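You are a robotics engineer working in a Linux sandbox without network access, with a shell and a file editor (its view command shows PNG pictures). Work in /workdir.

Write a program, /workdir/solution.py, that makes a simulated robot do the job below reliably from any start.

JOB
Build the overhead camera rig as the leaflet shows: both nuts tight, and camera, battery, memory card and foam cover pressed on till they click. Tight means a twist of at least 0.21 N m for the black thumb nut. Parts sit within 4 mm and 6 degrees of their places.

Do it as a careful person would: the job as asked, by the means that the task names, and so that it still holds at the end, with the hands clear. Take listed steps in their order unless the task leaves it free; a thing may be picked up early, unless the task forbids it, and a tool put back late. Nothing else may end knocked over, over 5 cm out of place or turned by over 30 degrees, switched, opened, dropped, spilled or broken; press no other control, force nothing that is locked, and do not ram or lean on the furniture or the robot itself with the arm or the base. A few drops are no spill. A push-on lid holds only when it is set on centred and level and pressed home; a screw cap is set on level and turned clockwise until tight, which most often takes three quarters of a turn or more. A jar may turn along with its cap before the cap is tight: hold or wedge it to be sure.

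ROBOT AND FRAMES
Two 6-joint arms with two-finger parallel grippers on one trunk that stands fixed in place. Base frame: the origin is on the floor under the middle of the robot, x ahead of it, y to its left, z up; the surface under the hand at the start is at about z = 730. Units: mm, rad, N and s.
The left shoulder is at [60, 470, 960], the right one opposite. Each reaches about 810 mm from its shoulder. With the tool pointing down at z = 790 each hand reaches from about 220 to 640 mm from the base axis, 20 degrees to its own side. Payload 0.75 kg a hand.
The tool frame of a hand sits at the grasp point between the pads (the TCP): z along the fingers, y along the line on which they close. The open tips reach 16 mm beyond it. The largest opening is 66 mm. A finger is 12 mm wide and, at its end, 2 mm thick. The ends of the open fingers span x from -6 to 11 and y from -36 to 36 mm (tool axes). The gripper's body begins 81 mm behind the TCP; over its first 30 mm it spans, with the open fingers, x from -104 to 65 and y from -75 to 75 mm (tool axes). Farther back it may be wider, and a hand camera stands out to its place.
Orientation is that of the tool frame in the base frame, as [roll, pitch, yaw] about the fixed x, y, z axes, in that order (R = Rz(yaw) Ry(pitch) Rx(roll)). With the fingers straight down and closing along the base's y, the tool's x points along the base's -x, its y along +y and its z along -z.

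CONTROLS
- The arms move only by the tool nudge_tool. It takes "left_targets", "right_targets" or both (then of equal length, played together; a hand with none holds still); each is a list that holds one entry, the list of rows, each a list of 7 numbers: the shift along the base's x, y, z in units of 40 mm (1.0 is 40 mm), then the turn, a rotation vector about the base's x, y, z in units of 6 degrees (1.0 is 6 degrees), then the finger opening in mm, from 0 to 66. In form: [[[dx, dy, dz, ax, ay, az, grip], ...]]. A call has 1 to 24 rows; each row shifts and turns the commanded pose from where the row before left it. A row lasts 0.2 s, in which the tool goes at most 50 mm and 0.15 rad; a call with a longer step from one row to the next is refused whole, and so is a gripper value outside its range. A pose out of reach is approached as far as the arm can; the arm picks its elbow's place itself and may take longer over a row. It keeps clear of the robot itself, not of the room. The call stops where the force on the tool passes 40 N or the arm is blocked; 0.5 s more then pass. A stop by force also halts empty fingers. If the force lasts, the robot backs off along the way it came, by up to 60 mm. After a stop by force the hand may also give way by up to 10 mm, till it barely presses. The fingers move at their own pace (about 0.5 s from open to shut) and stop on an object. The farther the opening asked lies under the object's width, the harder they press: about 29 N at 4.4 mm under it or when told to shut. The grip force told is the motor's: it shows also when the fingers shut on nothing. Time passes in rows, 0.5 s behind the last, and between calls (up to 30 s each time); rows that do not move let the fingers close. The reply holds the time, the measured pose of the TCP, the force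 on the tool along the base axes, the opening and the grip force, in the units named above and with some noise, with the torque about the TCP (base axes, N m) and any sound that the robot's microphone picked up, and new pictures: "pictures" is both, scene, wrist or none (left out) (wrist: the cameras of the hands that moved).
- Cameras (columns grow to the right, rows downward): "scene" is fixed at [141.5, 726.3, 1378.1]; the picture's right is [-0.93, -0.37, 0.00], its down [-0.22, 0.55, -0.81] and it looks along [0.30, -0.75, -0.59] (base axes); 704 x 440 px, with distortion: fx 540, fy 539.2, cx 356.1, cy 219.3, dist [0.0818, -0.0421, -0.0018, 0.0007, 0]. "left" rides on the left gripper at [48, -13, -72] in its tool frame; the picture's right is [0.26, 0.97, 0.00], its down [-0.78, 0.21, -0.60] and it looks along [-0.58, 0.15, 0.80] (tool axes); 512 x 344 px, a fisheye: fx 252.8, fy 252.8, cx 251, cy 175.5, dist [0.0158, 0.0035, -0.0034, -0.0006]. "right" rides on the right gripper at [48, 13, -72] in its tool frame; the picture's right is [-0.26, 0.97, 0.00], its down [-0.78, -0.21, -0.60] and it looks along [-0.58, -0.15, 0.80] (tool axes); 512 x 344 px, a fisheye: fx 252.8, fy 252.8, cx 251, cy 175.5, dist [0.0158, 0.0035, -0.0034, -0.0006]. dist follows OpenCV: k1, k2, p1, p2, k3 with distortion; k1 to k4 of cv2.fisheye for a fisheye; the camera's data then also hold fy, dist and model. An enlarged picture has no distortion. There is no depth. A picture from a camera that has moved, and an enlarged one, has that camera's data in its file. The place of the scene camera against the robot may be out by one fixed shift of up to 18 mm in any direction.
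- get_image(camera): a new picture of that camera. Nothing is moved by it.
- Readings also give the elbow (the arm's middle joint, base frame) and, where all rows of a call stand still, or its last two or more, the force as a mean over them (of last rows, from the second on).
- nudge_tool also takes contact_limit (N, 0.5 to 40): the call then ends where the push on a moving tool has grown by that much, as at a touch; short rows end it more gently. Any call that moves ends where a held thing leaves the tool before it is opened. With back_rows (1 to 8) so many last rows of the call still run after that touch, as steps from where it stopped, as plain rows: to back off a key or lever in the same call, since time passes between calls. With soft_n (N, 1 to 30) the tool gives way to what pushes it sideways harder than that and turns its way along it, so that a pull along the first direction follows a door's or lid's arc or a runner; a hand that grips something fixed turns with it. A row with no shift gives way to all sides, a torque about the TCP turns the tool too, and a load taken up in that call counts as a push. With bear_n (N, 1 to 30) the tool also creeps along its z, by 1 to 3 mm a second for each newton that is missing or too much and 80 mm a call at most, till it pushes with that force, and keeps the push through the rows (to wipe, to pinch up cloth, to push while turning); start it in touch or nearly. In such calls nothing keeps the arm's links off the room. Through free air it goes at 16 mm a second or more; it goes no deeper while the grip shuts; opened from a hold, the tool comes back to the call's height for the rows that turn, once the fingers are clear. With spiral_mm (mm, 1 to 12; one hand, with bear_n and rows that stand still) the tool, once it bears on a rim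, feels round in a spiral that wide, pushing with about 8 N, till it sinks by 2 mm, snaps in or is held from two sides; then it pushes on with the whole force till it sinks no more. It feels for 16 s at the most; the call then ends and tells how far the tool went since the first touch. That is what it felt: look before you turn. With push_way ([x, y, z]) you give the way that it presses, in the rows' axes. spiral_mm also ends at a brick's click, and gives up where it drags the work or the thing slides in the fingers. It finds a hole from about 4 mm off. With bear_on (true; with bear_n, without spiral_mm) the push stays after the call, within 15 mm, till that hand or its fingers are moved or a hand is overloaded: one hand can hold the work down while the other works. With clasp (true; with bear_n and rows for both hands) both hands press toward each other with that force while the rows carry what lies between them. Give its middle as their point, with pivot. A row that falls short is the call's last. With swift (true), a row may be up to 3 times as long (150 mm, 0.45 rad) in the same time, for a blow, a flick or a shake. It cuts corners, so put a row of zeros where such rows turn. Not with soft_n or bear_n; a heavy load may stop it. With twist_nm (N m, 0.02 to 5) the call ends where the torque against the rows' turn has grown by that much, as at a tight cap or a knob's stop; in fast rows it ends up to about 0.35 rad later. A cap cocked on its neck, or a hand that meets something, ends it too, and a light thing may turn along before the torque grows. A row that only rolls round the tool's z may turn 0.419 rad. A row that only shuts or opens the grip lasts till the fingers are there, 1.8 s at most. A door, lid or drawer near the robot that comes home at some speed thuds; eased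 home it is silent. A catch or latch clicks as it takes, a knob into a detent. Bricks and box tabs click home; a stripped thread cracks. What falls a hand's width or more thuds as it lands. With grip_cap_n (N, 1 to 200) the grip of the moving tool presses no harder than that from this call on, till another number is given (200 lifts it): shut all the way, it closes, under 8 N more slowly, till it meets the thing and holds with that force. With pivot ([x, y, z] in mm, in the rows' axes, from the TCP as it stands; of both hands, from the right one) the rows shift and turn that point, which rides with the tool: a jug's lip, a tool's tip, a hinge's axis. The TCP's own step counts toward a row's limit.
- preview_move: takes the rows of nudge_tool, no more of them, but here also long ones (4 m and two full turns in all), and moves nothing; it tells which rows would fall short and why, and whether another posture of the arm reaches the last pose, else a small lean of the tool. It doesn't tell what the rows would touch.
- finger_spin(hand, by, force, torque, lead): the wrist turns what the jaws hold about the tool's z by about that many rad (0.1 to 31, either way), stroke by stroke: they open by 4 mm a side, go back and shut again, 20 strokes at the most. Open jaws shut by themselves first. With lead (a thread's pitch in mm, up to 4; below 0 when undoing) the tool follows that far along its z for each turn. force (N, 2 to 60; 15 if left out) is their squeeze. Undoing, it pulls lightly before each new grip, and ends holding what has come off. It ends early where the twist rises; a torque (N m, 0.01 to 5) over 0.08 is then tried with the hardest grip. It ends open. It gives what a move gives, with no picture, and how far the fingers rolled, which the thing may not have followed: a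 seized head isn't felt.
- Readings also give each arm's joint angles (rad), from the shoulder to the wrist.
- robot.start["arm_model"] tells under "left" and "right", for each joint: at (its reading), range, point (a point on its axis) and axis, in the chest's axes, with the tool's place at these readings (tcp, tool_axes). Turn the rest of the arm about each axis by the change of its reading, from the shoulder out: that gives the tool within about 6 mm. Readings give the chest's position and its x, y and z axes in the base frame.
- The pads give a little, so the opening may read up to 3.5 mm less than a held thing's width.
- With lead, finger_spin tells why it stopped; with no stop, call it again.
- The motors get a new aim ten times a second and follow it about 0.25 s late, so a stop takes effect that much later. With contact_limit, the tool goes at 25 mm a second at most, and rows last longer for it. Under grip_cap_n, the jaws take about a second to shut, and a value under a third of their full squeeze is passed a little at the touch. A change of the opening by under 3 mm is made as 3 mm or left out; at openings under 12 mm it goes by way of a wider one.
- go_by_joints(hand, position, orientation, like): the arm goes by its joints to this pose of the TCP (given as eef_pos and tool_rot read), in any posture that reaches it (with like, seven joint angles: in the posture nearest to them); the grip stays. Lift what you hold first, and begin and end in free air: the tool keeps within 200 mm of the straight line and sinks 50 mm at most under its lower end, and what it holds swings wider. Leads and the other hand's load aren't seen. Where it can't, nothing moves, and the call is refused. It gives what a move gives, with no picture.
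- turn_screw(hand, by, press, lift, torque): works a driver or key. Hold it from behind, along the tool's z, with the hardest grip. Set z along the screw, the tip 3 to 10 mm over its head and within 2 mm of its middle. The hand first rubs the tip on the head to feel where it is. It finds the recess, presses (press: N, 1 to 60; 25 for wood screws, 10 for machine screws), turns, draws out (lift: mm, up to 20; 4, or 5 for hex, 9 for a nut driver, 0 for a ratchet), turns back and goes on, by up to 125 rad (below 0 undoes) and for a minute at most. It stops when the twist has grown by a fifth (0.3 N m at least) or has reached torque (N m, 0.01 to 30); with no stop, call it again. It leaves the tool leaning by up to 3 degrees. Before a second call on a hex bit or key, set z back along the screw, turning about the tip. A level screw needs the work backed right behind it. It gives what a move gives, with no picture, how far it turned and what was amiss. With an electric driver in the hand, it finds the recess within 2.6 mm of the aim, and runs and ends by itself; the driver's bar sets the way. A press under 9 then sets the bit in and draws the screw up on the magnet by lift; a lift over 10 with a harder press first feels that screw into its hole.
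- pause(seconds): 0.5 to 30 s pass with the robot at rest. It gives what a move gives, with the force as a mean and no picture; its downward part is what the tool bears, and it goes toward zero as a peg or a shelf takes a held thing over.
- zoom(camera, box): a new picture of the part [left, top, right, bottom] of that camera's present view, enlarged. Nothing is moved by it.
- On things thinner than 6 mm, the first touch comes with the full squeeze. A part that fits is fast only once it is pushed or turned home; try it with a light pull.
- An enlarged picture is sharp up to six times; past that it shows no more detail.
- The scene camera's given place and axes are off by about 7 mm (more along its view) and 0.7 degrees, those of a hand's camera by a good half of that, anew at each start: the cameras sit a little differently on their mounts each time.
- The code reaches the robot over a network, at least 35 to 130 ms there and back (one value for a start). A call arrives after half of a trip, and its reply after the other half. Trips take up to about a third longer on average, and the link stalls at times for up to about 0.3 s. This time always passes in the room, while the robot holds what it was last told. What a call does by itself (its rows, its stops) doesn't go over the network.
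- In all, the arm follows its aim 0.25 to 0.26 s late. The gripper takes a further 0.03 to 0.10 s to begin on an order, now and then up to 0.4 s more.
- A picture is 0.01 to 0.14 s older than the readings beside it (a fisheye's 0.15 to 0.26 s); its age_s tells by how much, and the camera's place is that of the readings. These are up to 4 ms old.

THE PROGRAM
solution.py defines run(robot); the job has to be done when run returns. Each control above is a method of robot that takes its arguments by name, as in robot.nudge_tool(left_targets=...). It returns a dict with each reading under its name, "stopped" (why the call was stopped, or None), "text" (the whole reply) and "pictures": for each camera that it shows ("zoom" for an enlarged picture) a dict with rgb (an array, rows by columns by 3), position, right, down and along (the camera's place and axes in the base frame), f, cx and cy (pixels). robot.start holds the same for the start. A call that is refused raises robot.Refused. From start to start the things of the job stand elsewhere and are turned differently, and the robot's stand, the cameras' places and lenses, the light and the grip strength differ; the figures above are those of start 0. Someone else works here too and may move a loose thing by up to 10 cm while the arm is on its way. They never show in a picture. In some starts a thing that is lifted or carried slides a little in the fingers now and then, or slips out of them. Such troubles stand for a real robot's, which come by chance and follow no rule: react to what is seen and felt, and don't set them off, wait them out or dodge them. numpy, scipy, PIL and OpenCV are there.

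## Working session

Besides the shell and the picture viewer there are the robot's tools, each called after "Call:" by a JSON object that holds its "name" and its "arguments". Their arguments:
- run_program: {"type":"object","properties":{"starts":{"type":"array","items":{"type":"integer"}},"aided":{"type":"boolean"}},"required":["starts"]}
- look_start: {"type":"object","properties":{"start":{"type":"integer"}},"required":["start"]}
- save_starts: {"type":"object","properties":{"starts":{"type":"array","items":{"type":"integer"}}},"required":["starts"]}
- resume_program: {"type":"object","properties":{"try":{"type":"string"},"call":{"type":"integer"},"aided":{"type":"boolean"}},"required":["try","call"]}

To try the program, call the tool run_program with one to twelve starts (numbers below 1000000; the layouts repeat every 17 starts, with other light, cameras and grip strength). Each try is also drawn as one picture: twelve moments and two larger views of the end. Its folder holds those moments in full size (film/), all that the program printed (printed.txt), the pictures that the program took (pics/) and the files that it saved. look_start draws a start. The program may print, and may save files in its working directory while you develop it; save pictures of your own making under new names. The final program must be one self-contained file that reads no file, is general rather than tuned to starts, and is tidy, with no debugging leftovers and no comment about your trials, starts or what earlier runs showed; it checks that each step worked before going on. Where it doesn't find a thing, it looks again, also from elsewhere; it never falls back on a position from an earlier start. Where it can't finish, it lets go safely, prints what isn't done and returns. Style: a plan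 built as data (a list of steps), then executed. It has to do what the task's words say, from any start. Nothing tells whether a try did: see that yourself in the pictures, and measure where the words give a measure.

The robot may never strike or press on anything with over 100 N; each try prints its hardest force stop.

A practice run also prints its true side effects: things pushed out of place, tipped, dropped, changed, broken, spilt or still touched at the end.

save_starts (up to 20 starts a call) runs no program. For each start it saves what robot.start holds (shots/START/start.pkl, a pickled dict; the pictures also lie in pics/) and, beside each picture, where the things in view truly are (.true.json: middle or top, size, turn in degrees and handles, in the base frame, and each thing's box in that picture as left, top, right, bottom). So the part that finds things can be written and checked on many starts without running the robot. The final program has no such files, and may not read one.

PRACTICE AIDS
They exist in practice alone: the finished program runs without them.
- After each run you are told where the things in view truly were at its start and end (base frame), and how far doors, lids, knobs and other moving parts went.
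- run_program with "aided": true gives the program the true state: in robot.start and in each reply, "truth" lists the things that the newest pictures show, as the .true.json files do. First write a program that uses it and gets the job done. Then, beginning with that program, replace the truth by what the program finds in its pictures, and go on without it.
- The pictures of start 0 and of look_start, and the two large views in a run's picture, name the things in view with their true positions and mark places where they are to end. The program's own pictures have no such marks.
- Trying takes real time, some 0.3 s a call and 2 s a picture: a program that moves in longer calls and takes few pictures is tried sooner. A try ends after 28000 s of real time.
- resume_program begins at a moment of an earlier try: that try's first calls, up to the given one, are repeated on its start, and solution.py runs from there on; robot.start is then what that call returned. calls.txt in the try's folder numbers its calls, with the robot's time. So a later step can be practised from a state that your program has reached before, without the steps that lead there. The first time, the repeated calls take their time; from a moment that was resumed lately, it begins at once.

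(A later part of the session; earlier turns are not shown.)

```bash
cd /workdir && cat src/d_parts.py src/e_belief.py src/f_hand.py
```

```text
# ---------------------------------------------------------------- the kit
# Each part has its origin in the middle of its underside and stands as it does in the finished rig.

TILTS = np.arange(-180, 180, 7.5)
Grip = namedtuple('Grip', 'point across width cost', defaults=(0.0,))


class Kind:
    """A part's outline, the blocks that bound it, its colour, how it may be gripped, how many turns
    about its upright axis leave it alike, and the turns by which it may have tumbled."""

    def __init__(self, shape, blocks, colour, grips=(), turns=1, tumbles=(), props=0, squeeze=8):
        self.shape, self.blocks, self.colour, self.squeeze = shape, np.array(blocks), colour, squeeze
        self.size = shape.high - shape.low
        self.rests = [shift(*-carry(T, shape.centre)[:2], props - carry(T, shape.corners)[:, 2].min()) @ T
                      for T in (SAME, *tumbles)]
        self.alike = turn('z', np.arange(turns) * 360 / turns)
        self.round = turns > 4
        self.stands = self.size[2] < 2.6 * self.size[:2].min()
        grasps = [(shift(*grip.point) @ turn('z', grip.across - 90 + flip) @ turn('y', -tilt) @ DOWN, grip.width, grip.cost)
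                  for grip in grips for flip in ((0, 180) if turns == 1 else (0,)) for tilt in TILTS]
        self.grasps, self.widths, self.costs = (np.array([g[i] for g in grasps]) for i in range(3))


def mark(sx, sy, z, x=0.0, y=0.0):
    """The outline of a flat rectangle on a level face."""
    return stack((sx, sy, z + 0.02), (sx - 0.02, sy - 0.02, z + 0.02), x=x, y=y)


def ring(r, z, y=0.0, n=32):
    """The outline of a flat circle on a level face."""
    return lathe((r, z + 0.02), (r - 0.01, z + 0.02), y=y, n=n)


SIDES = (1, -1)
ON_FACE, ON_BACK, ON_SIDE, ON_FLANK, ON_HEAD = turn('y', 90), turn('y', -90), turn('x', 90), turn('x', -90), turn('x', 180)
POST_Y = 150

BOARD = Kind(Shape(box(380, 780, -12, 0), spacing=5), [block(380, 780, -12, 0)], 'cream')

FOOT = Kind(
    Shape(box(122.7, 343.2, 0, 10),
          *[stack((36, 36, 10), (36, 36, 55), (21, 21, 55), (21, 21, 10), y=s * POST_Y) for s in SIDES],
          lathe((45.75, 10.01), (42.75, 10.01), n=48), box(30, 3, 10, 10.01), box(3, 30, 10, 10.01), spacing=1.5),
    [block(124, 344, 0, 10)] + [block(36, 36, 10, 55, y=s * POST_Y) for s in SIDES], 'dark',
    [Grip((0, POST_Y, 42), across, 36) for across in (0, 90, 180, 270)], turns=2)

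POST = Kind(
    Shape(stack((0, 0, 0), (14, 14, 0), (20, 20, 3), (20, 20, 182), (14, 14, 185), (0, 0, 185)),
          lathe((4, 185), (4, 203), (1.2, 214), (0, 214), n=16)),
    [block(20, 20, 0, 185), block(8, 8, 185, 214)], 'pale',
    [Grip((0, 0, z), 90, 20, abs(z - 120) / 100) for z in (60, 90, 120, 145, 170)], turns=4, tumbles=[ON_SIDE])

SLEEVE = Kind(
    Shape(stack((30, 30, 0), (30, 30, 36), (21.4, 21.4, 36), (21.4, 21.4, 0), (30, 30, 0))),
    [block(30, 30, 0, 36)], 'red',
    [Grip((0, 0, z), 90, 30, cost) for z, cost in ((20, 0), (25, 0.2))], turns=4, tumbles=[ON_SIDE])

PANEL = Kind(
    Shape(stack((30, 30, 0), (30, 30, 50), (21.35, 21.35, 50), (21.35, 21.35, 0), (30, 30, 0)),
          box(22.85, 58, 0, 50, x=26.4), *[box(8.9, 3.75, 0, 50, x=42.3, y=s * 27.1) for s in SIDES],
          *[box(4.05, 4, 0, 50, x=44.7, y=s * 23.25) for s in SIDES]),
    [block(30, 30, 0, 50), block(23, 58, 0, 50, x=26.4)] + [block(9, 7.5, 0, 50, x=42.3, y=s * 25.2) for s in SIDES], 'dark',
    [Grip((26, 0, z), 90, 58, 0.6) for z in (30, 38)] + [Grip((-3, 0, z), 90, 30, 0.3) for z in (30, 38)],
    tumbles=[ON_FACE, ON_BACK, ON_SIDE, ON_FLANK])

DIFFUSER = Kind(
    Shape(stack((0, 0, 0), (1.2, 40, 0), (4, 48, 4), (4, 48, 60), (1.2, 40, 64), (0, 0, 64))),
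    [block(4, 48, 0, 64)], 'pale',
    [Grip((0, y, z), 0, 4, abs(y) / 30) for y in (-14, 0, 14) for z in (30, 45, 58)], turns=2, tumbles=[ON_FACE])

MIC_Y = -95
BRIDGE = Kind(
    Shape(box(71.8, 79.1, 0, 7.9), ring(23.6, 7.9), *[box(35.75, 128.4, 0, 7.9, y=s * 103.8) for s in SIDES],
          *[box(53.7, 4, 7.9, 11.5, x=7.65, y=s * 31.5) for s in SIDES], box(5, 59, 7.9, 11.5, x=32),
          lathe((13.5, 7.9), (13.5, 26), (10.4, 26), (10.4, 7.9), y=MIC_Y),
          *[ring(4.95, 7.9, s * POST_Y, 16) for s in SIDES]),
    [block(36, 336, 0, 8), block(72, 79, 0, 11), block(20, 20, 8, 26, y=MIC_Y)], 'blue',
    [Grip((0, y, 4), 0, 36, 0.5) for y in (-56, 56)]
    + [Grip((0, MIC_Y, 22), across, 27, 1 + abs(across - 90) / 60) for across in range(30, 151, 15)], props=14)

NUT = Kind(
    Shape(lathe((4.2, 0), (13.3, 0), (14.6, 2.5), (14.6, 13.5), (13.3, 16), (4.2, 16), (4.2, 0))),
    [block(27, 27, 0, 16)], 'dark',
    [Grip((0, 0, z), 90, 30, cost) for z, cost in ((14, 0), (17, 0.2), (20, 0.5))], turns=24, tumbles=[ON_SIDE])

LENS = Kind(
    Shape(box(55.4, 55.4, 46.6, 54), lathe((0, 0), (20, 0), (20, 46.6)), box(12, 15.8, 46.6, 54, x=-33.7),
          lathe((16.8, 54), (16.8, 59.8), (15, 62), (0, 62)), ring(11.85, 62)),
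    [block(37, 37, 0, 46), block(56, 56, 46, 54), block(31, 31, 54, 62), block(12, 16, 46, 54, x=-34)], 'dark',
    [Grip((0, 0, z), 90, 56, cost) for z, cost in ((54, 0), (57, 0.2), (60, 0.5))]
    + [Grip((0, 0, 24), across, 40, 1) for across in range(0, 180, 30)], tumbles=[ON_FACE, ON_SIDE, ON_FLANK, ON_HEAD])

CARD_Y, BATTERY_Y = 36, -28.2
CAMERA = Kind(
    Shape(box(55.7, 96, 0, 42), mark(31.8, 5.5, 42, y=CARD_Y), mark(37.85, 19.75, 42, y=BATTERY_Y),
          mark(44.4, 40.3, 42, y=7.2)),
    [block(56, 96, 0, 42)], 'grey',
    [Grip((0, y, z), 0, 56, abs(y) / 30 + (z - 24) / 30) for y in (-16, 0, 16) for z in (24, 32)],
    tumbles=[ON_FACE, ON_BACK, ON_HEAD])

CARD = Kind(
    Shape(box(29.9, 3.8, 0, 38)), [block(30, 4, 0, 38)], 'yellow',
    [Grip((0, 0, z), 90, 4, cost) for z, cost in ((30, 0), (34, 0.2), (38, 0.5))], turns=2, tumbles=[ON_SIDE])

BATTERY = Kind(
    Shape(box(35.9, 17.9, 0, 42)), [block(36, 18, 0, 42)], 'green',
    [Grip((0, 0, z), 90, 18, cost) for z, cost in ((32, 0), (37, 0.2), (41, 0.5))], turns=2, tumbles=[ON_FACE, ON_SIDE])

MIC = Kind(
    Shape(lathe((0, 0), (7, 0), (9, 3), (9, 72.5), (7, 76), (0, 76))), [block(17, 17, 0, 76)], 'pale',
    [Grip((0, 0, z), 90, 18) for z in (48, 60)], turns=24, tumbles=[ON_SIDE])

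FOAM = Kind(
    Shape(lathe((0, 0), (15, 0), (17, 3), (17, 28), (13, 35), (6, 38), (0, 38))), [block(31, 31, 0, 38)], 'orange',
    [Grip((0, 0, z), 90, 34, cost) for z, cost in ((20, 0), (25, 0.2))], turns=24, tumbles=[ON_SIDE, ON_HEAD])

POST_RACK = Kind(Shape(box(60, 132, 0, 28)), [block(60, 132, 0, 28)], 'brown', turns=2)
DIFFUSER_RACK = Kind(Shape(box(66, 84, 0, 24.5)), [block(66, 84, 0, 24.5)], 'brown', turns=2)
TRAY = Kind(Shape(box(56, 144, 0, 18)), [block(56, 144, 0, 18)], 'brown')

# The kit's racks, where they usually stand on the board, and what they hold.
RACKS = [('post rack', POST_RACK, shift(125, 290), [('post', POST, shift(0, s * 40, 5)) for s in SIDES]),
         ('diffuser rack', DIFFUSER_RACK, shift(-100, 325),
          [('diffuser', DIFFUSER, shift(0, s * 25, 4) @ turn('z', 90)) for s in SIDES]),
         ('tray', TRAY, shift(125, -290), [('microphone', MIC, shift(0, 50, 4)), ('memory card', CARD, shift(0, 0, 6)),
                                           ('battery', BATTERY, shift(0, -50, 8))])]
LOOSE = [('bridge', BRIDGE), ('foot', FOOT), ('camera', CAMERA), ('light panel', PANEL), ('light panel', PANEL),
         ('lens', LENS), ('sleeve', SLEEVE), ('sleeve', SLEEVE), ('foam cover', FOAM), ('nut', NUT), ('nut', NUT)]


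# ---------------------------------------------------------------- what is believed: one Kalman filter

class Belief:
    """The joint covariance of all frames; each frame keeps its own estimate."""

    def __init__(self):
        self.frames, self.P = [], np.zeros((0, 0))

    def add(self, frame, size):
        self.frames.append(frame)
        self.P = np.pad(self.P, (0, size))
        return slice(len(self.P) - size, len(self.P))

    def forget(self, slot):
        self.P[slot], self.P[:, slot] = 0, 0

    def jacobian(self, frame, point):
        """How a point that rides on the frame shifts and turns with each estimated number."""
        J = np.zeros((6, len(self.P)))
        while frame is not None:
            J[:, frame.slot] = frame.effect(point)
            frame = frame.parent
        return J

    def relative(self, thing, viewer, point=None):
        """The same for the thing as seen from the viewer, in the viewer's axes."""
        point = thing.T[:3, 3] if point is None else point
        J = self.jacobian(thing, point) - self.jacobian(viewer, point)
        return (viewer.T[:3, :3].T @ J.reshape(2, 3, -1)).reshape(6, -1)

    def spread(self, thing, viewer, point=None):
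        H = self.relative(thing, viewer, point)
        return H @ self.P @ H.T + np.diag([1e-4] * 3 + [1e-8] * 3)

    def update(self, thing, viewer, seen, information, pull, blur):
        """Take in that the thing's pose was seen so; blur is the covariance of what the fit cannot know."""
        H = self.relative(thing, viewer)
        surprise = gap(inv(viewer.T) @ thing.T, seen)
        PH = self.P @ H.T
        gain = PH @ np.linalg.inv(np.eye(6) + information @ (H @ PH + blur))
        step = gain @ (information @ surprise + pull)
        self.P -= gain @ information @ PH.T
        self.P = (self.P + self.P.T) / 2
        for frame in self.frames:
            frame.correct(step[frame.slot])


class Frame:
    """A frame whose pose in its parent is estimated."""

    def __init__(self, belief, parent=None, local=SAME):
        self.belief, self.parent, self.local = belief, parent, local
        self.slot = belief.add(self, 6)

    @property
    def T(self):
        return self.local if self.parent is None else self.parent.T @ self.local

    def effect(self, point):
        T = self.T
        J = np.zeros((6, 6))
        J[:3, :3] = J[3:, 3:] = T[:3, :3]
        J[:3, 3:] = np.cross(T[:3, :3].T, point - T[:3, 3]).T
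        return J

    def correct(self, step):
        self.local = self.local @ moved(SAME, step)

    def doubt(self, mm, degrees, axes=None, about=None):
        """The frame may have moved by so much along and about the given axes (its own if left out)."""
        T = self.T
        axes = T if axes is None else axes
        own = pose(R=T[:3, :3].T @ axes[:3, :3])
        about = None if about is None else carry(inv(T), about)
        self.belief.P[self.slot, self.slot] += spread_of(own, np.array(mm), np.array(degrees), about)

    def put(self, parent, T, mm, degrees, axes=None, about=None):
        """The frame now rides on the parent and lies at T, give or take so much."""
        self.parent, self.local = parent, T if parent is None else inv(parent.T) @ T
        self.belief.forget(self.slot)
        self.doubt(mm, degrees, axes, about)

    def rides_on(self, frame):
        return self is frame or (isinstance(self.parent, Frame) and self.parent.rides_on(frame)) or self.parent is frame


class Thing(Frame):
    """A part or a rack. known tells whether it has been found, built whether it is in its place in the rig."""

    def __init__(self, belief, name, kind):
        super().__init__(belief)
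        self.name, self.kind = name, kind
        self.known = self.built = False
        self.sightings = 0

    def doubt(self, *how, **where):
        super().doubt(*how, **where)
        if self.kind.round:
            self.belief.forget(self.slot.stop - 1)

    @property
    def blocks(self):
        return carry(self.T, self.kind.blocks)

    @property
    def centre(self):
        return carry(self.T, self.kind.shape.centre)


# ---------------------------------------------------------------- the arms

UPPER_ARM, FOREARM, TOOL = np.array([59.55, 0, 300.0]), 300.0, 199.7
STRAIGHT = np.arctan2(UPPER_ARM[0], UPPER_ARM[2])
LOWEST = np.array([-3.0, -1.7, STRAIGHT + 0.12, -2.98, -1.7, -2.98])
HIGHEST = np.array([3.0, 1.15, 2.95, 2.98, 1.95, 2.98])
PLAY = np.array([3.0, 13.3, 7.0, 2.5, 3.0, 3.0]) / 1000
SLACK = np.array([0.8, 1.2, 1.2, 2.0, 2.0, 2.0]) / 1000
STILL = np.array([0.4, 0.4, 0.6, 1.5, 1.2, 3.0]) / 1000
WIDEST = 66.0

# Sections of a finger (z, x from, x to, inner and outer y beyond half the opening) and the gripper's body.
FINGER = ((-77, -20, 20, 7, 27), (-54, -28, 27, 7, 27), (-32, -19.5, 18.5, 4.5, 24.5), (-8, -10.5, 13.5, 2.2, 13.2),
          (16, -2, 9.5, -0.1, 1.9))
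GRIPPER = [span(-22, 22, -79, 79, -106, -75), span(-38, 34, -60, 60, -108, -92), span(-40, 20, -35, 35, -142, -104),
           span(-108, -38, -30, 30, -145, -97), span(-34, 34, -34, 34, -230, -140)]
UPPER_BLOCKS = np.array([span(-45, 95, -55, 55, 90, 345)])
FORE_BLOCKS = np.array([span(-42, 42, -45, 45, -30, 310)])


def finger_rings(sections, opening, side):
    rings = np.array([[(x1, opening / 2 + outer, z), (x0, opening / 2 + outer, z), (x0, opening / 2 + inner, z),
                       (x1, opening / 2 + inner, z)] for z, x0, x1, inner, outer in sections])
    return rings if side > 0 else (rings * (1, -1, 1))[:, ::-1]


def finger_blocks(opening, thicker=0.0):
    sections = np.array(FINGER) + thicker * np.array([0, -1, 1, -0.5, 1])
    sections[-1, 0] += thicker
    return np.array([np.r_[a, b] for side in SIDES
                     for rings in [finger_rings(sections, opening, side)] for a, b in zip(rings, rings[1:])])


def finger_shape(opening):
    """The outline of the fingers' ends."""
    sections = ((-25, -15.9, 16.27, 4.2, 20.4), (16, -1.34, 8.69, -0.1, 1.62))
    return Shape(*[list(rings) + [np.tile(rings[-1].mean(0), (4, 1))]
                   for rings in (finger_rings(sections, opening, side) for side in SIDES)], spacing=0.5)


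def joint_frames(shoulder, q):
    """The frames of the six joints and of the tool, for one set of angles or for many."""
    a = np.moveaxis(np.degrees(q), -1, 0)
    steps = (pose(shoulder) @ turn('z', a[0]), turn('y', a[1]), pose(UPPER_ARM) @ turn('y', a[2]),
             shift(z=FOREARM) @ turn('z', a[3]), turn('y', a[4]), turn('z', a[5]), shift(z=TOOL))
    return list(itertools.accumulate(steps, np.matmul))


def joint_effect(frames, point):
    """How a point that rides on the tool shifts and turns with each joint."""
    axes = np.array([T[:3, i] for T, i in zip(frames, (2, 1, 1, 2, 1, 2))])
    return np.r_[np.cross(axes, point - np.array([T[:3, 3] for T in frames[:6]])).T, axes.T]


def camera_pose(view):
    return pose(view['position'], Rotation.from_matrix(np.array([view['right'], view['down'], view['along']]).T).as_matrix())


def wrapped(angles):
    return (angles + np.pi) % (2 * np.pi) - np.pi


def solve(shoulder, T):
    """Joint angles for tool poses, with the wrist bent either way: shape (..., 2, 6). Out of reach, the arm is straight."""
    wrist = T[..., :3, 3] - TOOL * T[..., :3, 2] - shoulder
    upper = norm(UPPER_ARM)
    bend = np.arccos(np.clip(((wrist ** 2).sum(-1) - upper ** 2 - FOREARM ** 2) / (2 * upper * FOREARM), -1, 1))
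    waist = np.arctan2(wrist[..., 1], wrist[..., 0])
    lift = (np.arctan2(np.hypot(wrist[..., 0], wrist[..., 1]), wrist[..., 2])
            - np.arctan2(FOREARM * np.sin(bend), upper + FOREARM * np.cos(bend)))
    M = turn('y', -np.degrees(lift + bend)) @ turn('z', -np.degrees(waist)) @ T
    q = np.stack([waist, lift - STRAIGHT, bend + STRAIGHT, np.arctan2(M[..., 1, 2], M[..., 0, 2]),
                  np.arccos(np.clip(M[..., 2, 2], -1, 1)), np.arctan2(M[..., 2, 1], -M[..., 2, 0])], -1)
    return np.stack([q, wrapped(q * (1, 1, 1, 1, -1, 1) + (0, 0, 0, np.pi, 0, np.pi))], -2)


def nearest(both, q):
    """Of the two solutions the one nearer to q, continued past the half turn if that is nearer."""
    both = q + wrapped(both - q)
    second = np.abs(both[..., 1, :] - q).sum(-1) < np.abs(both[..., 0, :] - q).sum(-1)
    return np.where(second[..., None], both[..., 1, :], both[..., 0, :])


def strain(q):
    """How awkward each posture is: infinite where it is out of reach or too near a singular one."""
    bend, wrist = np.maximum(q[..., 2] - STRAIGHT, 0.01), np.maximum(np.abs(q[..., 4]), 0.01)
    room = np.minimum(q - LOWEST, HIGHEST - q)
    cost = 0.5 * (0.5 / bend) ** 3 + 0.5 * (0.35 / wrist) ** 2 + 0.5 * np.exp(-np.abs(room) / 0.12).sum(-1)
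    return np.where((bend > 0.27) & (wrist > 0.18) & (room > 0).all(-1), cost + 0.05 * np.abs(q[..., 3]), np.inf)


def apart(a, b):
    """Roughly how far, in mm, the arm moves between two postures."""
    return norm((a - b) * (500, 500, 400, 160, 220, 110), -1)


class Hand:
    """An arm. Joint angles are those that the motors read; the true ones differ by estimated offsets."""

    parent = None

    def __init__(self, belief, side, start):
        self.belief, self.side, self.sign = belief, side, 1 if side == 'left' else -1
        self.shoulder = np.array([60.0, 470 * self.sign, 960])
        self.slot = belief.add(self, 15)
        self.errors = np.zeros(15)
        belief.P[self.slot, self.slot] = np.diag(np.r_[[0.035] * 6, SLACK, [2.5] * 3] ** 2)
        self.q = None
        self.read(start)
        self.aim, self.grip = self.pose_read, WIDEST
        self.way, self.bias, self.adrift = np.zeros(6), np.zeros(6), True
        self.holds, self.held_width, self.grip_point, self.way_out = None, 0.0, None, []
        view = start['pictures'][side]
        self.optics = view['f'], np.array([view['cx'], view['cy']]), np.array(view['dist'])
        self.view_size = np.array(view['rgb'].shape[1::-1])
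        self.mount = inv(self.pose_read) @ camera_pose(view)
        self.camera = Frame(belief, self, self.mount)
        self.camera.doubt(3.5, 0.4)
        self.body = np.array(GRIPPER + [block(25, 30, -97, -71, 53, -13 * self.sign)])

    def read(self, reply):
        self.pose_read = pose(reply[self.side + '_eef_pos'],
                              Rotation.from_euler('xyz', reply[self.side + '_tool_rot']).as_matrix())
        self.opening = reply[self.side + '_gripper_width']
        self.force = np.array(reply.get(self.side + '_mean force', reply[self.side + '_ft_force']))
        self.moment = np.array(reply[self.side + '_moment'])
        told = np.delete(reply[self.side + '_joint angles'], 2) * np.array([-self.sign, 1, 1, -self.sign, 1, -self.sign])
        q = nearest(solve(self.shoulder, self.pose_read), told)
        q = q if np.abs(q - told).max() < 0.01 else told
        if self.q is not None:
            self.loosen(np.exp(-np.abs(q - self.q).max() / 0.7))
        self.q = q

    def read_view(self, view):
        """A picture's data tell where the arm has settled."""
        self.pose_read = camera_pose(view) @ inv(self.mount)
        q = nearest(solve(self.shoulder, self.pose_read), self.q)
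        self.q = q if np.abs(q - self.q).max() < 0.03 else self.q

    def loosen(self, keep):
        """The part of the offsets that goes with the posture fades as the arm moves."""
        slack, P = np.arange(6, 12) + self.slot.start, self.belief.P
        self.errors[6:12] *= keep
        P[slack] *= keep
        P[:, slack] *= keep
        P[slack, slack] += (1 - keep ** 2) * SLACK ** 2

    def correct(self, step):
        self.errors = self.errors + step

    def frames(self, q):
        return joint_frames(self.shoulder + self.errors[12:], q + self.errors[:6] + self.errors[6:12])

    def angles(self, T):
        """Both sets of joint readings for true tool poses."""
        return solve(self.shoulder + self.errors[12:], T) - self.errors[:6] - self.errors[6:12]

    @property
    def T(self):
        return self.frames(self.q)[-1]

    def effect(self, point):
        J = joint_effect(self.frames(self.q), point)
        return np.c_[J, J, np.eye(6, 3)]

    def blocks_at(self, qs, opening, load=NO_BLOCKS):
        """The arm's blocks, and those of a load given in the tool's frame, at many joint readings."""
        frames = self.frames(np.reshape(qs, (-1, 6)))
        tool = np.concatenate([finger_blocks(opening), self.body, load])
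        return np.concatenate([spread_blocks(frames[6], tool), spread_blocks(frames[1], UPPER_BLOCKS),
                               spread_blocks(frames[2], FORE_BLOCKS)], 1)

    @property
    def load(self):
        return NO_BLOCKS if self.holds is None else carry(self.holds.local, self.holds.kind.blocks)

    @property
    def blocks(self):
        return self.blocks_at(self.q, self.opening)[0]

    def pixels(self, points):
        """Where points of the camera's frame show in its fisheye picture."""
        f, middle, k = self.optics
        angle = np.arctan2(norm(points[..., :2], -1), points[..., 2])[..., None]
        return middle + f * angle * np.polyval(np.r_[k[::-1], 1], angle ** 2) * unit(points[..., :2])

    def sag(self, q):
        """How far the command has to lie from a joint's reading to bear the arm's weight."""
        frames = joint_frames(self.shoulder, q)
        return joint_effect(frames, frames[-1][:3, 3])[2] * np.array([0, 36, 28, 20, 20, 0]) / 1e6

    def lag(self):
        """The part of the joints' present lag that neither weight nor friction explains."""
        return nearest(solve(self.shoulder, self.aim), self.q) - self.q - self.sag(self.q) - PLAY * self.way

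    def commands(self, qs, bias, start):
        """Poses to command, one a row, that lead the joints from start through qs in spite of sag and friction."""
        aims, last = [], self.aim
        for before, q in zip([start, *qs], qs):
            self.way = np.where(np.abs(q - before) > STILL, np.sign(q - before), self.way)
            angles = q + self.sag(q) + PLAY * self.way + bias
            angles[2] = max(angles[2], STRAIGHT + 0.06)
            aim = joint_frames(self.shoulder, angles)[-1]
            if norm(gap(last, aim)[3:]) < 0.004:
                aim = pose(aim[:3, 3], last[:3, :3])
            aims.append(aim)
            last = aim
        return aims

    def line(self, goal, pace, start=None):
        """Joint readings, one a row, along the straight line to a true tool pose."""
        q = self.q if start is None else start
        T = self.frames(q)[-1]
        d = gap(T, goal)
        count = int(max(norm(d[:3]) / pace, norm(d[3:]) / 0.12)) + 1
        qs = []
        for k in range(1, count + 1):
            q = nearest(self.angles(moved(T, d * k / count)), q)
            qs.append(q)
        return qs

    def sweep(self, start, goal, pace):
        """Joint readings, one a row, along the straight line in joint space."""
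        tools = self.frames(np.linspace(start, goal, 6))[-1]
        steps = np.array([gap(a, b) for a, b in zip(tools, tools[1:])])
        count = int(max(5 * norm(steps[:, :3], 1).max() / pace, 5 * norm(steps[:, 3:], 1).max() / 0.135,
                        np.abs(goal - start).max() / 0.2)) + 1
        return list(np.linspace(start, goal, count + 1)[1:])
```

```bash
cd /workdir && cat src/g_cell.py src/h_look.py src/i_route.py
```

```text
# ---------------------------------------------------------------- moving

class Trouble(Exception):
    """Something did not go as planned; the step is to be tried again from a fresh look."""


class Lost(Exception):
    """The job cannot go on."""


class Robot:
    """The two arms and the things on the table, and the calls that move the arms."""

    def __init__(self, robot):
        self.robot, self.belief = robot, Belief()
        self.hands = [Hand(self.belief, side, robot.start) for side in ('left', 'right')]
        self.left, self.right = self.hands
        self.things, self.heard = [], ''

    def other(self, hand):
        return self.right if hand is self.left else self.left

    def take(self, reply):
        for hand in self.hands:
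            hand.read(reply)
        self.heard += ' '.join(line for line in reply['text'].splitlines() if line.startswith(('sound', 'heard')))
        return reply

    def play(self, aims, hold=0):
        """Command the poses of each hand, one a row, and then keep still for some rows."""
        count = max(map(len, aims.values()))
        tracks = {hand: [hand.aim, *poses] for hand, poses in aims.items()}
        tracks = {hand: track + track[-1:] * (count + 1 - len(track)) for hand, track in tracks.items()}
        rows = []
        for k in range(count):
            steps = np.array([gap(track[k], track[k + 1]) for track in tracks.values()])
            pieces = int(max(norm(steps[:, :3], 1).max() / 49, norm(steps[:, 3:], 1).max() / 0.148)) + 1
            rows += [steps / pieces] * pieces
        rows = np.array(rows + [np.zeros((len(aims), 6))] * hold)
        rows = np.round(rows / np.r_[[40] * 3, [np.radians(6)] * 3], 7)
        for first in range(0, len(rows), 24):
            reply = self.take(self.robot.nudge_tool(**{
                hand.side + '_targets': [[[*map(float, row), float(hand.grip)] for row in rows[first:first + 24, i]]]
                for i, hand in enumerate(aims)}))
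            if reply['stopped']:
                for hand in aims:
                    hand.aim, hand.way, hand.adrift = hand.pose_read, np.zeros(6), True
                raise Trouble('a move was stopped: %s' % reply['stopped'])
        for hand, track in tracks.items():
            hand.aim = track[-1]

    def drive(self, paths, hold=1):
        """Long moves through free air: each hand follows its joint readings, one a row."""
        for hand in paths:
            if hand.adrift:
                self.anchor(hand)
        self.play({hand: hand.commands(qs, hand.bias, hand.q) for hand, qs in paths.items()}, hold)
        for hand, qs in paths.items():
            if norm(gap(hand.T, hand.frames(qs[-1])[-1])[:3]) > 30 or np.abs(hand.q - qs[-1]).max() > 0.3:
                hand.adrift = True
                raise Trouble('the %s arm did not get where it was sent' % hand.side)
            hand.bias = np.clip(hand.bias + 0.4 * (hand.lag() - hand.bias), -0.04, 0.04)

    def anchor(self, hand):
        """Give the arm an absolute command where it stands, so that its commanded pose is known."""
        aim = joint_frames(hand.shoulder, hand.q + hand.sag(hand.q))[-1]
        try:
            self.take(self.robot.go_by_joints(hand=hand.side, position=aim[:3, 3].tolist(),
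                                              orientation=Rotation.from_matrix(aim[:3, :3]).as_euler('xyz').tolist()))
        except self.robot.Refused:
            return
        hand.aim, hand.way, hand.adrift = aim, np.zeros(6), False

    def glide(self, goals, pace=15.0, hold=0):
        """Short straight moves to true tool poses, reckoned from the lag as it is now."""
        self.play({hand: hand.commands(hand.line(goal, pace), hand.lag(), hand.q) for hand, goal in goals.items()}, hold)

    def lead(self, hand, start, goal, bias, pace=8.0):
        """Command a straight move on from the posture start, whatever holds the hand back; gives the posture aimed at."""
        qs = hand.line(goal, pace, start)
        self.play({hand: hand.commands(qs, bias, start)}, 1)
        return qs[-1]

    def set_grip(self, hand, opening, rows=2):
        hand.grip = float(np.clip(opening, 0, WIDEST))
        self.play({hand: []}, rows)


# ---------------------------------------------------------------- looking

GOOD_FIT = 0.45


class Watcher(Robot):
    """Takes pictures with the hands' cameras and fits the things' shapes to them."""

    def add(self, name, kind):
        self.things.append(Thing(self.belief, name, kind))
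        return self.things[-1]

    def snap(self, hand, points=None, margin=12):
        """An enlarged picture that holds the given points of the base frame; without points, the widest one."""
        low, high = np.zeros(2), hand.view_size
        if points is not None:
            pixels = np.clip(hand.pixels(carry(inv(hand.camera.T), points)), low, high)
            low, high = pixels.min(0) - margin, pixels.max(0) + margin
        size = int(np.clip((high - low).max(), 70, hand.view_size[1] - 4))
        left, top = np.clip((low + high - size) / 2, 1, hand.view_size - size - 1).astype(int).tolist()
        view = self.robot.zoom(camera=hand.side, box=[left, top, left + size, top + size])['pictures']['zoom']
        hand.read_view(view)
        return Picture(view)

    def screen(self, picture, hand, thing):
        """Tell the picture what may hide the thing."""
        blocks = [t.blocks for t in self.things if t.known and t is not thing and t.kind is not BOARD]
        blocks += [carry(h.T, finger_blocks(h.opening, 1.2)) for h in self.hands] + [self.other(hand).blocks[8:]]
        blocks = carry(inv(hand.camera.T), np.concatenate(blocks))
        picture.screens = blocks[:, BLOCK_FACES].reshape(-1, 3, 3)
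        return blocks

    def accept(self, hand, thing, fit):
        """Take a fit into the belief, the less sharply the farther the belief may still have to move."""
        middle = fit.points.mean(0)
        size = 2.5 * np.sqrt(fit.points.var(0).sum())
        surprise = gap(inv(hand.camera.T) @ thing.T, fit.T)
        J = self.belief.jacobian(hand.camera, thing.centre) if isinstance(thing, Thing) else np.zeros((6, len(self.belief.P)))
        mm, rad = np.sqrt(np.diag(J @ self.belief.P @ J.T).reshape(2, 3).sum(1))
        ray = np.r_[unit(middle), 0, 0, 0] * norm(middle) * 0.3 / size
        blur = np.outer(ray, ray) + spread_of(pose(fit.T[:3, 3]), 0.12 + 0.02 * norm(surprise[:3]) + 1.5 * mm * rad,
                                              np.degrees(0.2 / size + 0.03 * norm(surprise[3:]) + 1.5 * rad ** 2), middle)
        self.belief.update(thing, hand.camera, fit.T, fit.information, fit.pull, blur)

    def sight(self, hand, picture, thing):
        """Fit the thing near where it is believed to be: True if it is seen there, False if it is
        missing, None if too little of it would show."""
        self.screen(picture, hand, thing)
        prior = inv(hand.camera.T) @ thing.T
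        if len(picture.outline(thing.kind.shape, prior, 60)) < 25:
            return None
        spread = self.belief.spread(thing, hand.camera)
        spread += spread_of(prior, 0.4, 0.3, carry(prior, thing.kind.shape.centre))
        fit = picture.fit(thing.kind.shape, prior, 2 * spread)
        off = gap(prior, fit.T)
        if fit.score < GOOD_FIT or len(fit.points) < 20 or off @ np.linalg.solve(spread, off) > 45:
            return False
        self.accept(hand, thing, fit)
        return True

    def look(self, hand, things, points=None, also=()):
        """Take a picture of the things, or of the given points, and sight each of them in it."""
        if points is None:
            points = np.concatenate([thing.blocks.reshape(-1, 3) for thing in things])
        picture = self.snap(hand, points)
        for thing in also:
            self.sight(hand, picture, thing)
        return [self.sight(hand, picture, thing) for thing in things]

    def check_mount(self, hand):
        """Find how the camera sits on the gripper from a picture of the fingers."""
        shape = finger_shape(hand.opening)
        picture = self.snap(hand, carry(hand.T, shape.corners), 25)
        fit = picture.fit(shape, inv(hand.camera.local), 2 * self.belief.spread(hand, hand.camera))
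        if fit.score > GOOD_FIT:
            self.accept(hand, hand, fit)
        return fit.score > GOOD_FIT


# ---------------------------------------------------------------- getting about

TABLE_Z, BOARD_Z = 730.0, 742.0
ROOM = np.array([span(-500, 1500, -1200, 1200, 600, TABLE_Z)]
                + [block(150, 150, 700, 900, 60, s * 470) for s in SIDES] + [span(-300, 60, -90, 90, 700, 1800)])
UNSEEN = np.array([span(230, 850, -620, 560, 700, 975)])
# In the board's frame: what stands round it (the leaflet, the cupboard and the cloth).
ROUND_BOARD = np.array([np.r_[rect(190, 440, -12, 345), rect(60, 440, 310, 410)], span(-260, 700, -900, -660, -12, 1200),
                        span(60, 300, 400, 640, -12, 45)])
TRAVEL_ROOM = 22.0


class Traveller(Watcher):
    """Finds ways round the things, and places to look from."""

    def __init__(self, robot):
        super().__init__(robot)
        self.board = self.add('board', BOARD)
        self.board.put(None, shift(490, 0, BOARD_Z), (80, 80, 1.5), (0.15, 0.15, 3))
        self.surveyed = False
        self.chance = np.random.default_rng(1)

    def obstacles(self, without=(), arm=None):
        """The blocks of the room and of the things not held, and those of one arm with its load."""
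        blocks = [ROOM, carry(self.board.T, ROUND_BOARD) if self.surveyed else UNSEEN]
        blocks += [t.blocks for t in self.things
                   if t.known and t not in without and not any(t is hand.holds for hand in self.hands)]
        if arm is not None:
            blocks.append(arm.blocks_at(arm.q, arm.opening, arm.load if arm.holds not in without else NO_BLOCKS)[0])
        return np.concatenate(blocks)

    def waypoints(self, hand, ends):
        """Postures to pass through: above and behind both ends, and others high over the table."""
        tools = hand.frames(ends)[-1]
        found = []
        for q, T in zip(ends, tools):
            inward = unit((hand.shoulder - T[:3, 3]) * (1, 1, 0))
            for back, pull, up in ((40, 0, 0), (0, 0, 45), (40, 0, 45), (0, 60, 20), (0, 40, 110), (0, 120, 110), (0, 100, 230)):
                found.append(nearest(hand.angles(pose(pull * inward + (0, 0, up)) @ T @ shift(z=-back)), q))
        share = self.chance.random((24, 1))
        mixed = ends[0] + share * (ends[1] - ends[0]) + self.chance.normal(0, 0.15, (24, 6))
        mixed[:, 1] -= self.chance.uniform(0.1, 0.8, 24)
        mixed[:, 2] += self.chance.uniform(-0.3, 0.6, 24)
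        found = np.r_[found, mixed]
        return found[((found > LOWEST) & (found < HIGHEST)).all(1)]

    def route(self, hand, goal):
        """Joint readings, one a row, of a short free way to the goal; None if none is found."""
        fixed, ends = self.obstacles(arm=self.other(hand)), np.array([hand.q, goal])
        opening = hand.opening if hand.holds else max(hand.opening, hand.grip)

        def room(qs):
            return clearance(hand.blocks_at(qs, opening, hand.load), fixed)

        end_room = room(ends)

        def free(qs):
            near_ends = np.minimum(0.7 * end_room, end_room - 1) + 0.1 * apart(qs[:, None], ends)
            return room(qs) >= np.minimum(near_ends.min(1), TRAVEL_ROOM)

        nodes = ends
        for _ in range(4):
            cost = apart(nodes[:, None], nodes) + 40
            checked = set()
            for _ in range(40):
                length, before = dijkstra(cost, indices=0, return_predecessors=True)
                if np.isinf(length[1]):
                    break
                chain = [1]
                while chain[0] != 0:
                    chain.insert(0, before[chain[0]])
                for a, b in zip(chain, chain[1:]):
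                    count = int(apart(nodes[a], nodes[b]) / 20) + 3
                    if (a, b) not in checked and not free(np.linspace(nodes[a], nodes[b], count)).all():
                        cost[a, b] = cost[b, a] = 0
                        break
                    checked.add((a, b))
                else:
                    pace = 32 if hand.holds else 45
                    qs = [q for a, b in zip(chain, chain[1:]) for q in hand.sweep(nodes[a], nodes[b], pace)]
                    return qs[:-1] + [0.3 * ([hand.q] + qs)[-2] + 0.7 * goal, goal]
            more = self.waypoints(hand, ends)
            nodes = np.r_[ends, more[free(more)], nodes[2:]]
        return None

    def travel(self, hand, goal):
        """Go to a posture, after the other arm has made way if it has to."""
        other = self.other(hand)
        crowded = clearance(hand.blocks_at(goal, WIDEST, hand.load), other.blocks)[0] < 15
        if crowded and not other.holds:
            self.park(other)
        path = self.route(hand, goal)
        if path is None and not other.holds:
            self.park(other)
            path = self.route(hand, goal)
        if path is None:
            raise Trouble('no free way for the %s arm' % hand.side)
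        self.drive({hand: path})

    def park(self, hand):
        goal = hand.angles(shift(270, 400 * hand.sign, 1090) @ DOWN)[0]
        if apart(hand.q, goal) > 60:
            path = self.route(hand, goal)
            if path is None:
                raise Trouble('no free way to park the %s arm' % hand.side)
            self.drive({hand: path}, hold=0)

    def viewpoint(self, hand, target, distance, wish, ignore=(), avoid=NO_BLOCKS):
        """A posture from which the hand's camera has a clear view of the target from about that distance.
        wish gives a cost for camera poses; the ignored things may be in the view's way."""
        around, down, roll, far = (a.ravel() for a in np.meshgrid(
            np.arange(-180, 180, 20), (8, 20, 35, 50, 65, 80), np.arange(-180, 180, 30), (0.85, 1, 1.25, 1.6, 2.1)))
        cameras = (pose(target) @ turn('z', around) @ turn('y', 90 + down) @ shift(z=-distance * far)
                   @ turn('z', roll) @ turn('x', -10))
        qs = hand.angles(cameras @ inv(hand.camera.local))
        cost = strain(qs) + apart(qs, hand.q) / 500 + (wish(cameras) + 3 * np.abs(np.log(far)))[:, None]
        order = np.argsort(cost, None)[:min(np.isfinite(cost).sum(), 900)]
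        fixed = np.concatenate([self.obstacles(arm=self.other(hand) if self.other(hand).holds else None), avoid])
        screens = [t.blocks for t in self.things if t.known and t not in ignore and t.kind is not BOARD]
        screens = np.concatenate(screens + [self.other(hand).blocks if self.other(hand).holds else NO_BLOCKS])
        probes = target + np.array([(0, 0, 0), (9, 0, 5), (-9, 0, 5), (0, 9, 5), (0, -9, 5)])
        for first in range(0, len(order), 30):
            chunk = order[first:first + 30]
            room = clearance(hand.blocks_at(qs.reshape(-1, 6)[chunk], WIDEST, hand.load), fixed)
            for k in chunk[room > 25]:
                seen_from = inv(cameras[k // 2])
                if not hidden(carry(seen_from, probes), carry(seen_from, screens)[:, BLOCK_FACES].reshape(-1, 3, 3)).any():
                    return qs.reshape(-1, 6)[k]
        return None


def facing(direction, weight=3.0):
    """A wish for cameras that look in this direction."""
    return lambda cameras: weight * norm(cameras[:, :3, 2] - unit(direction), 1)
```

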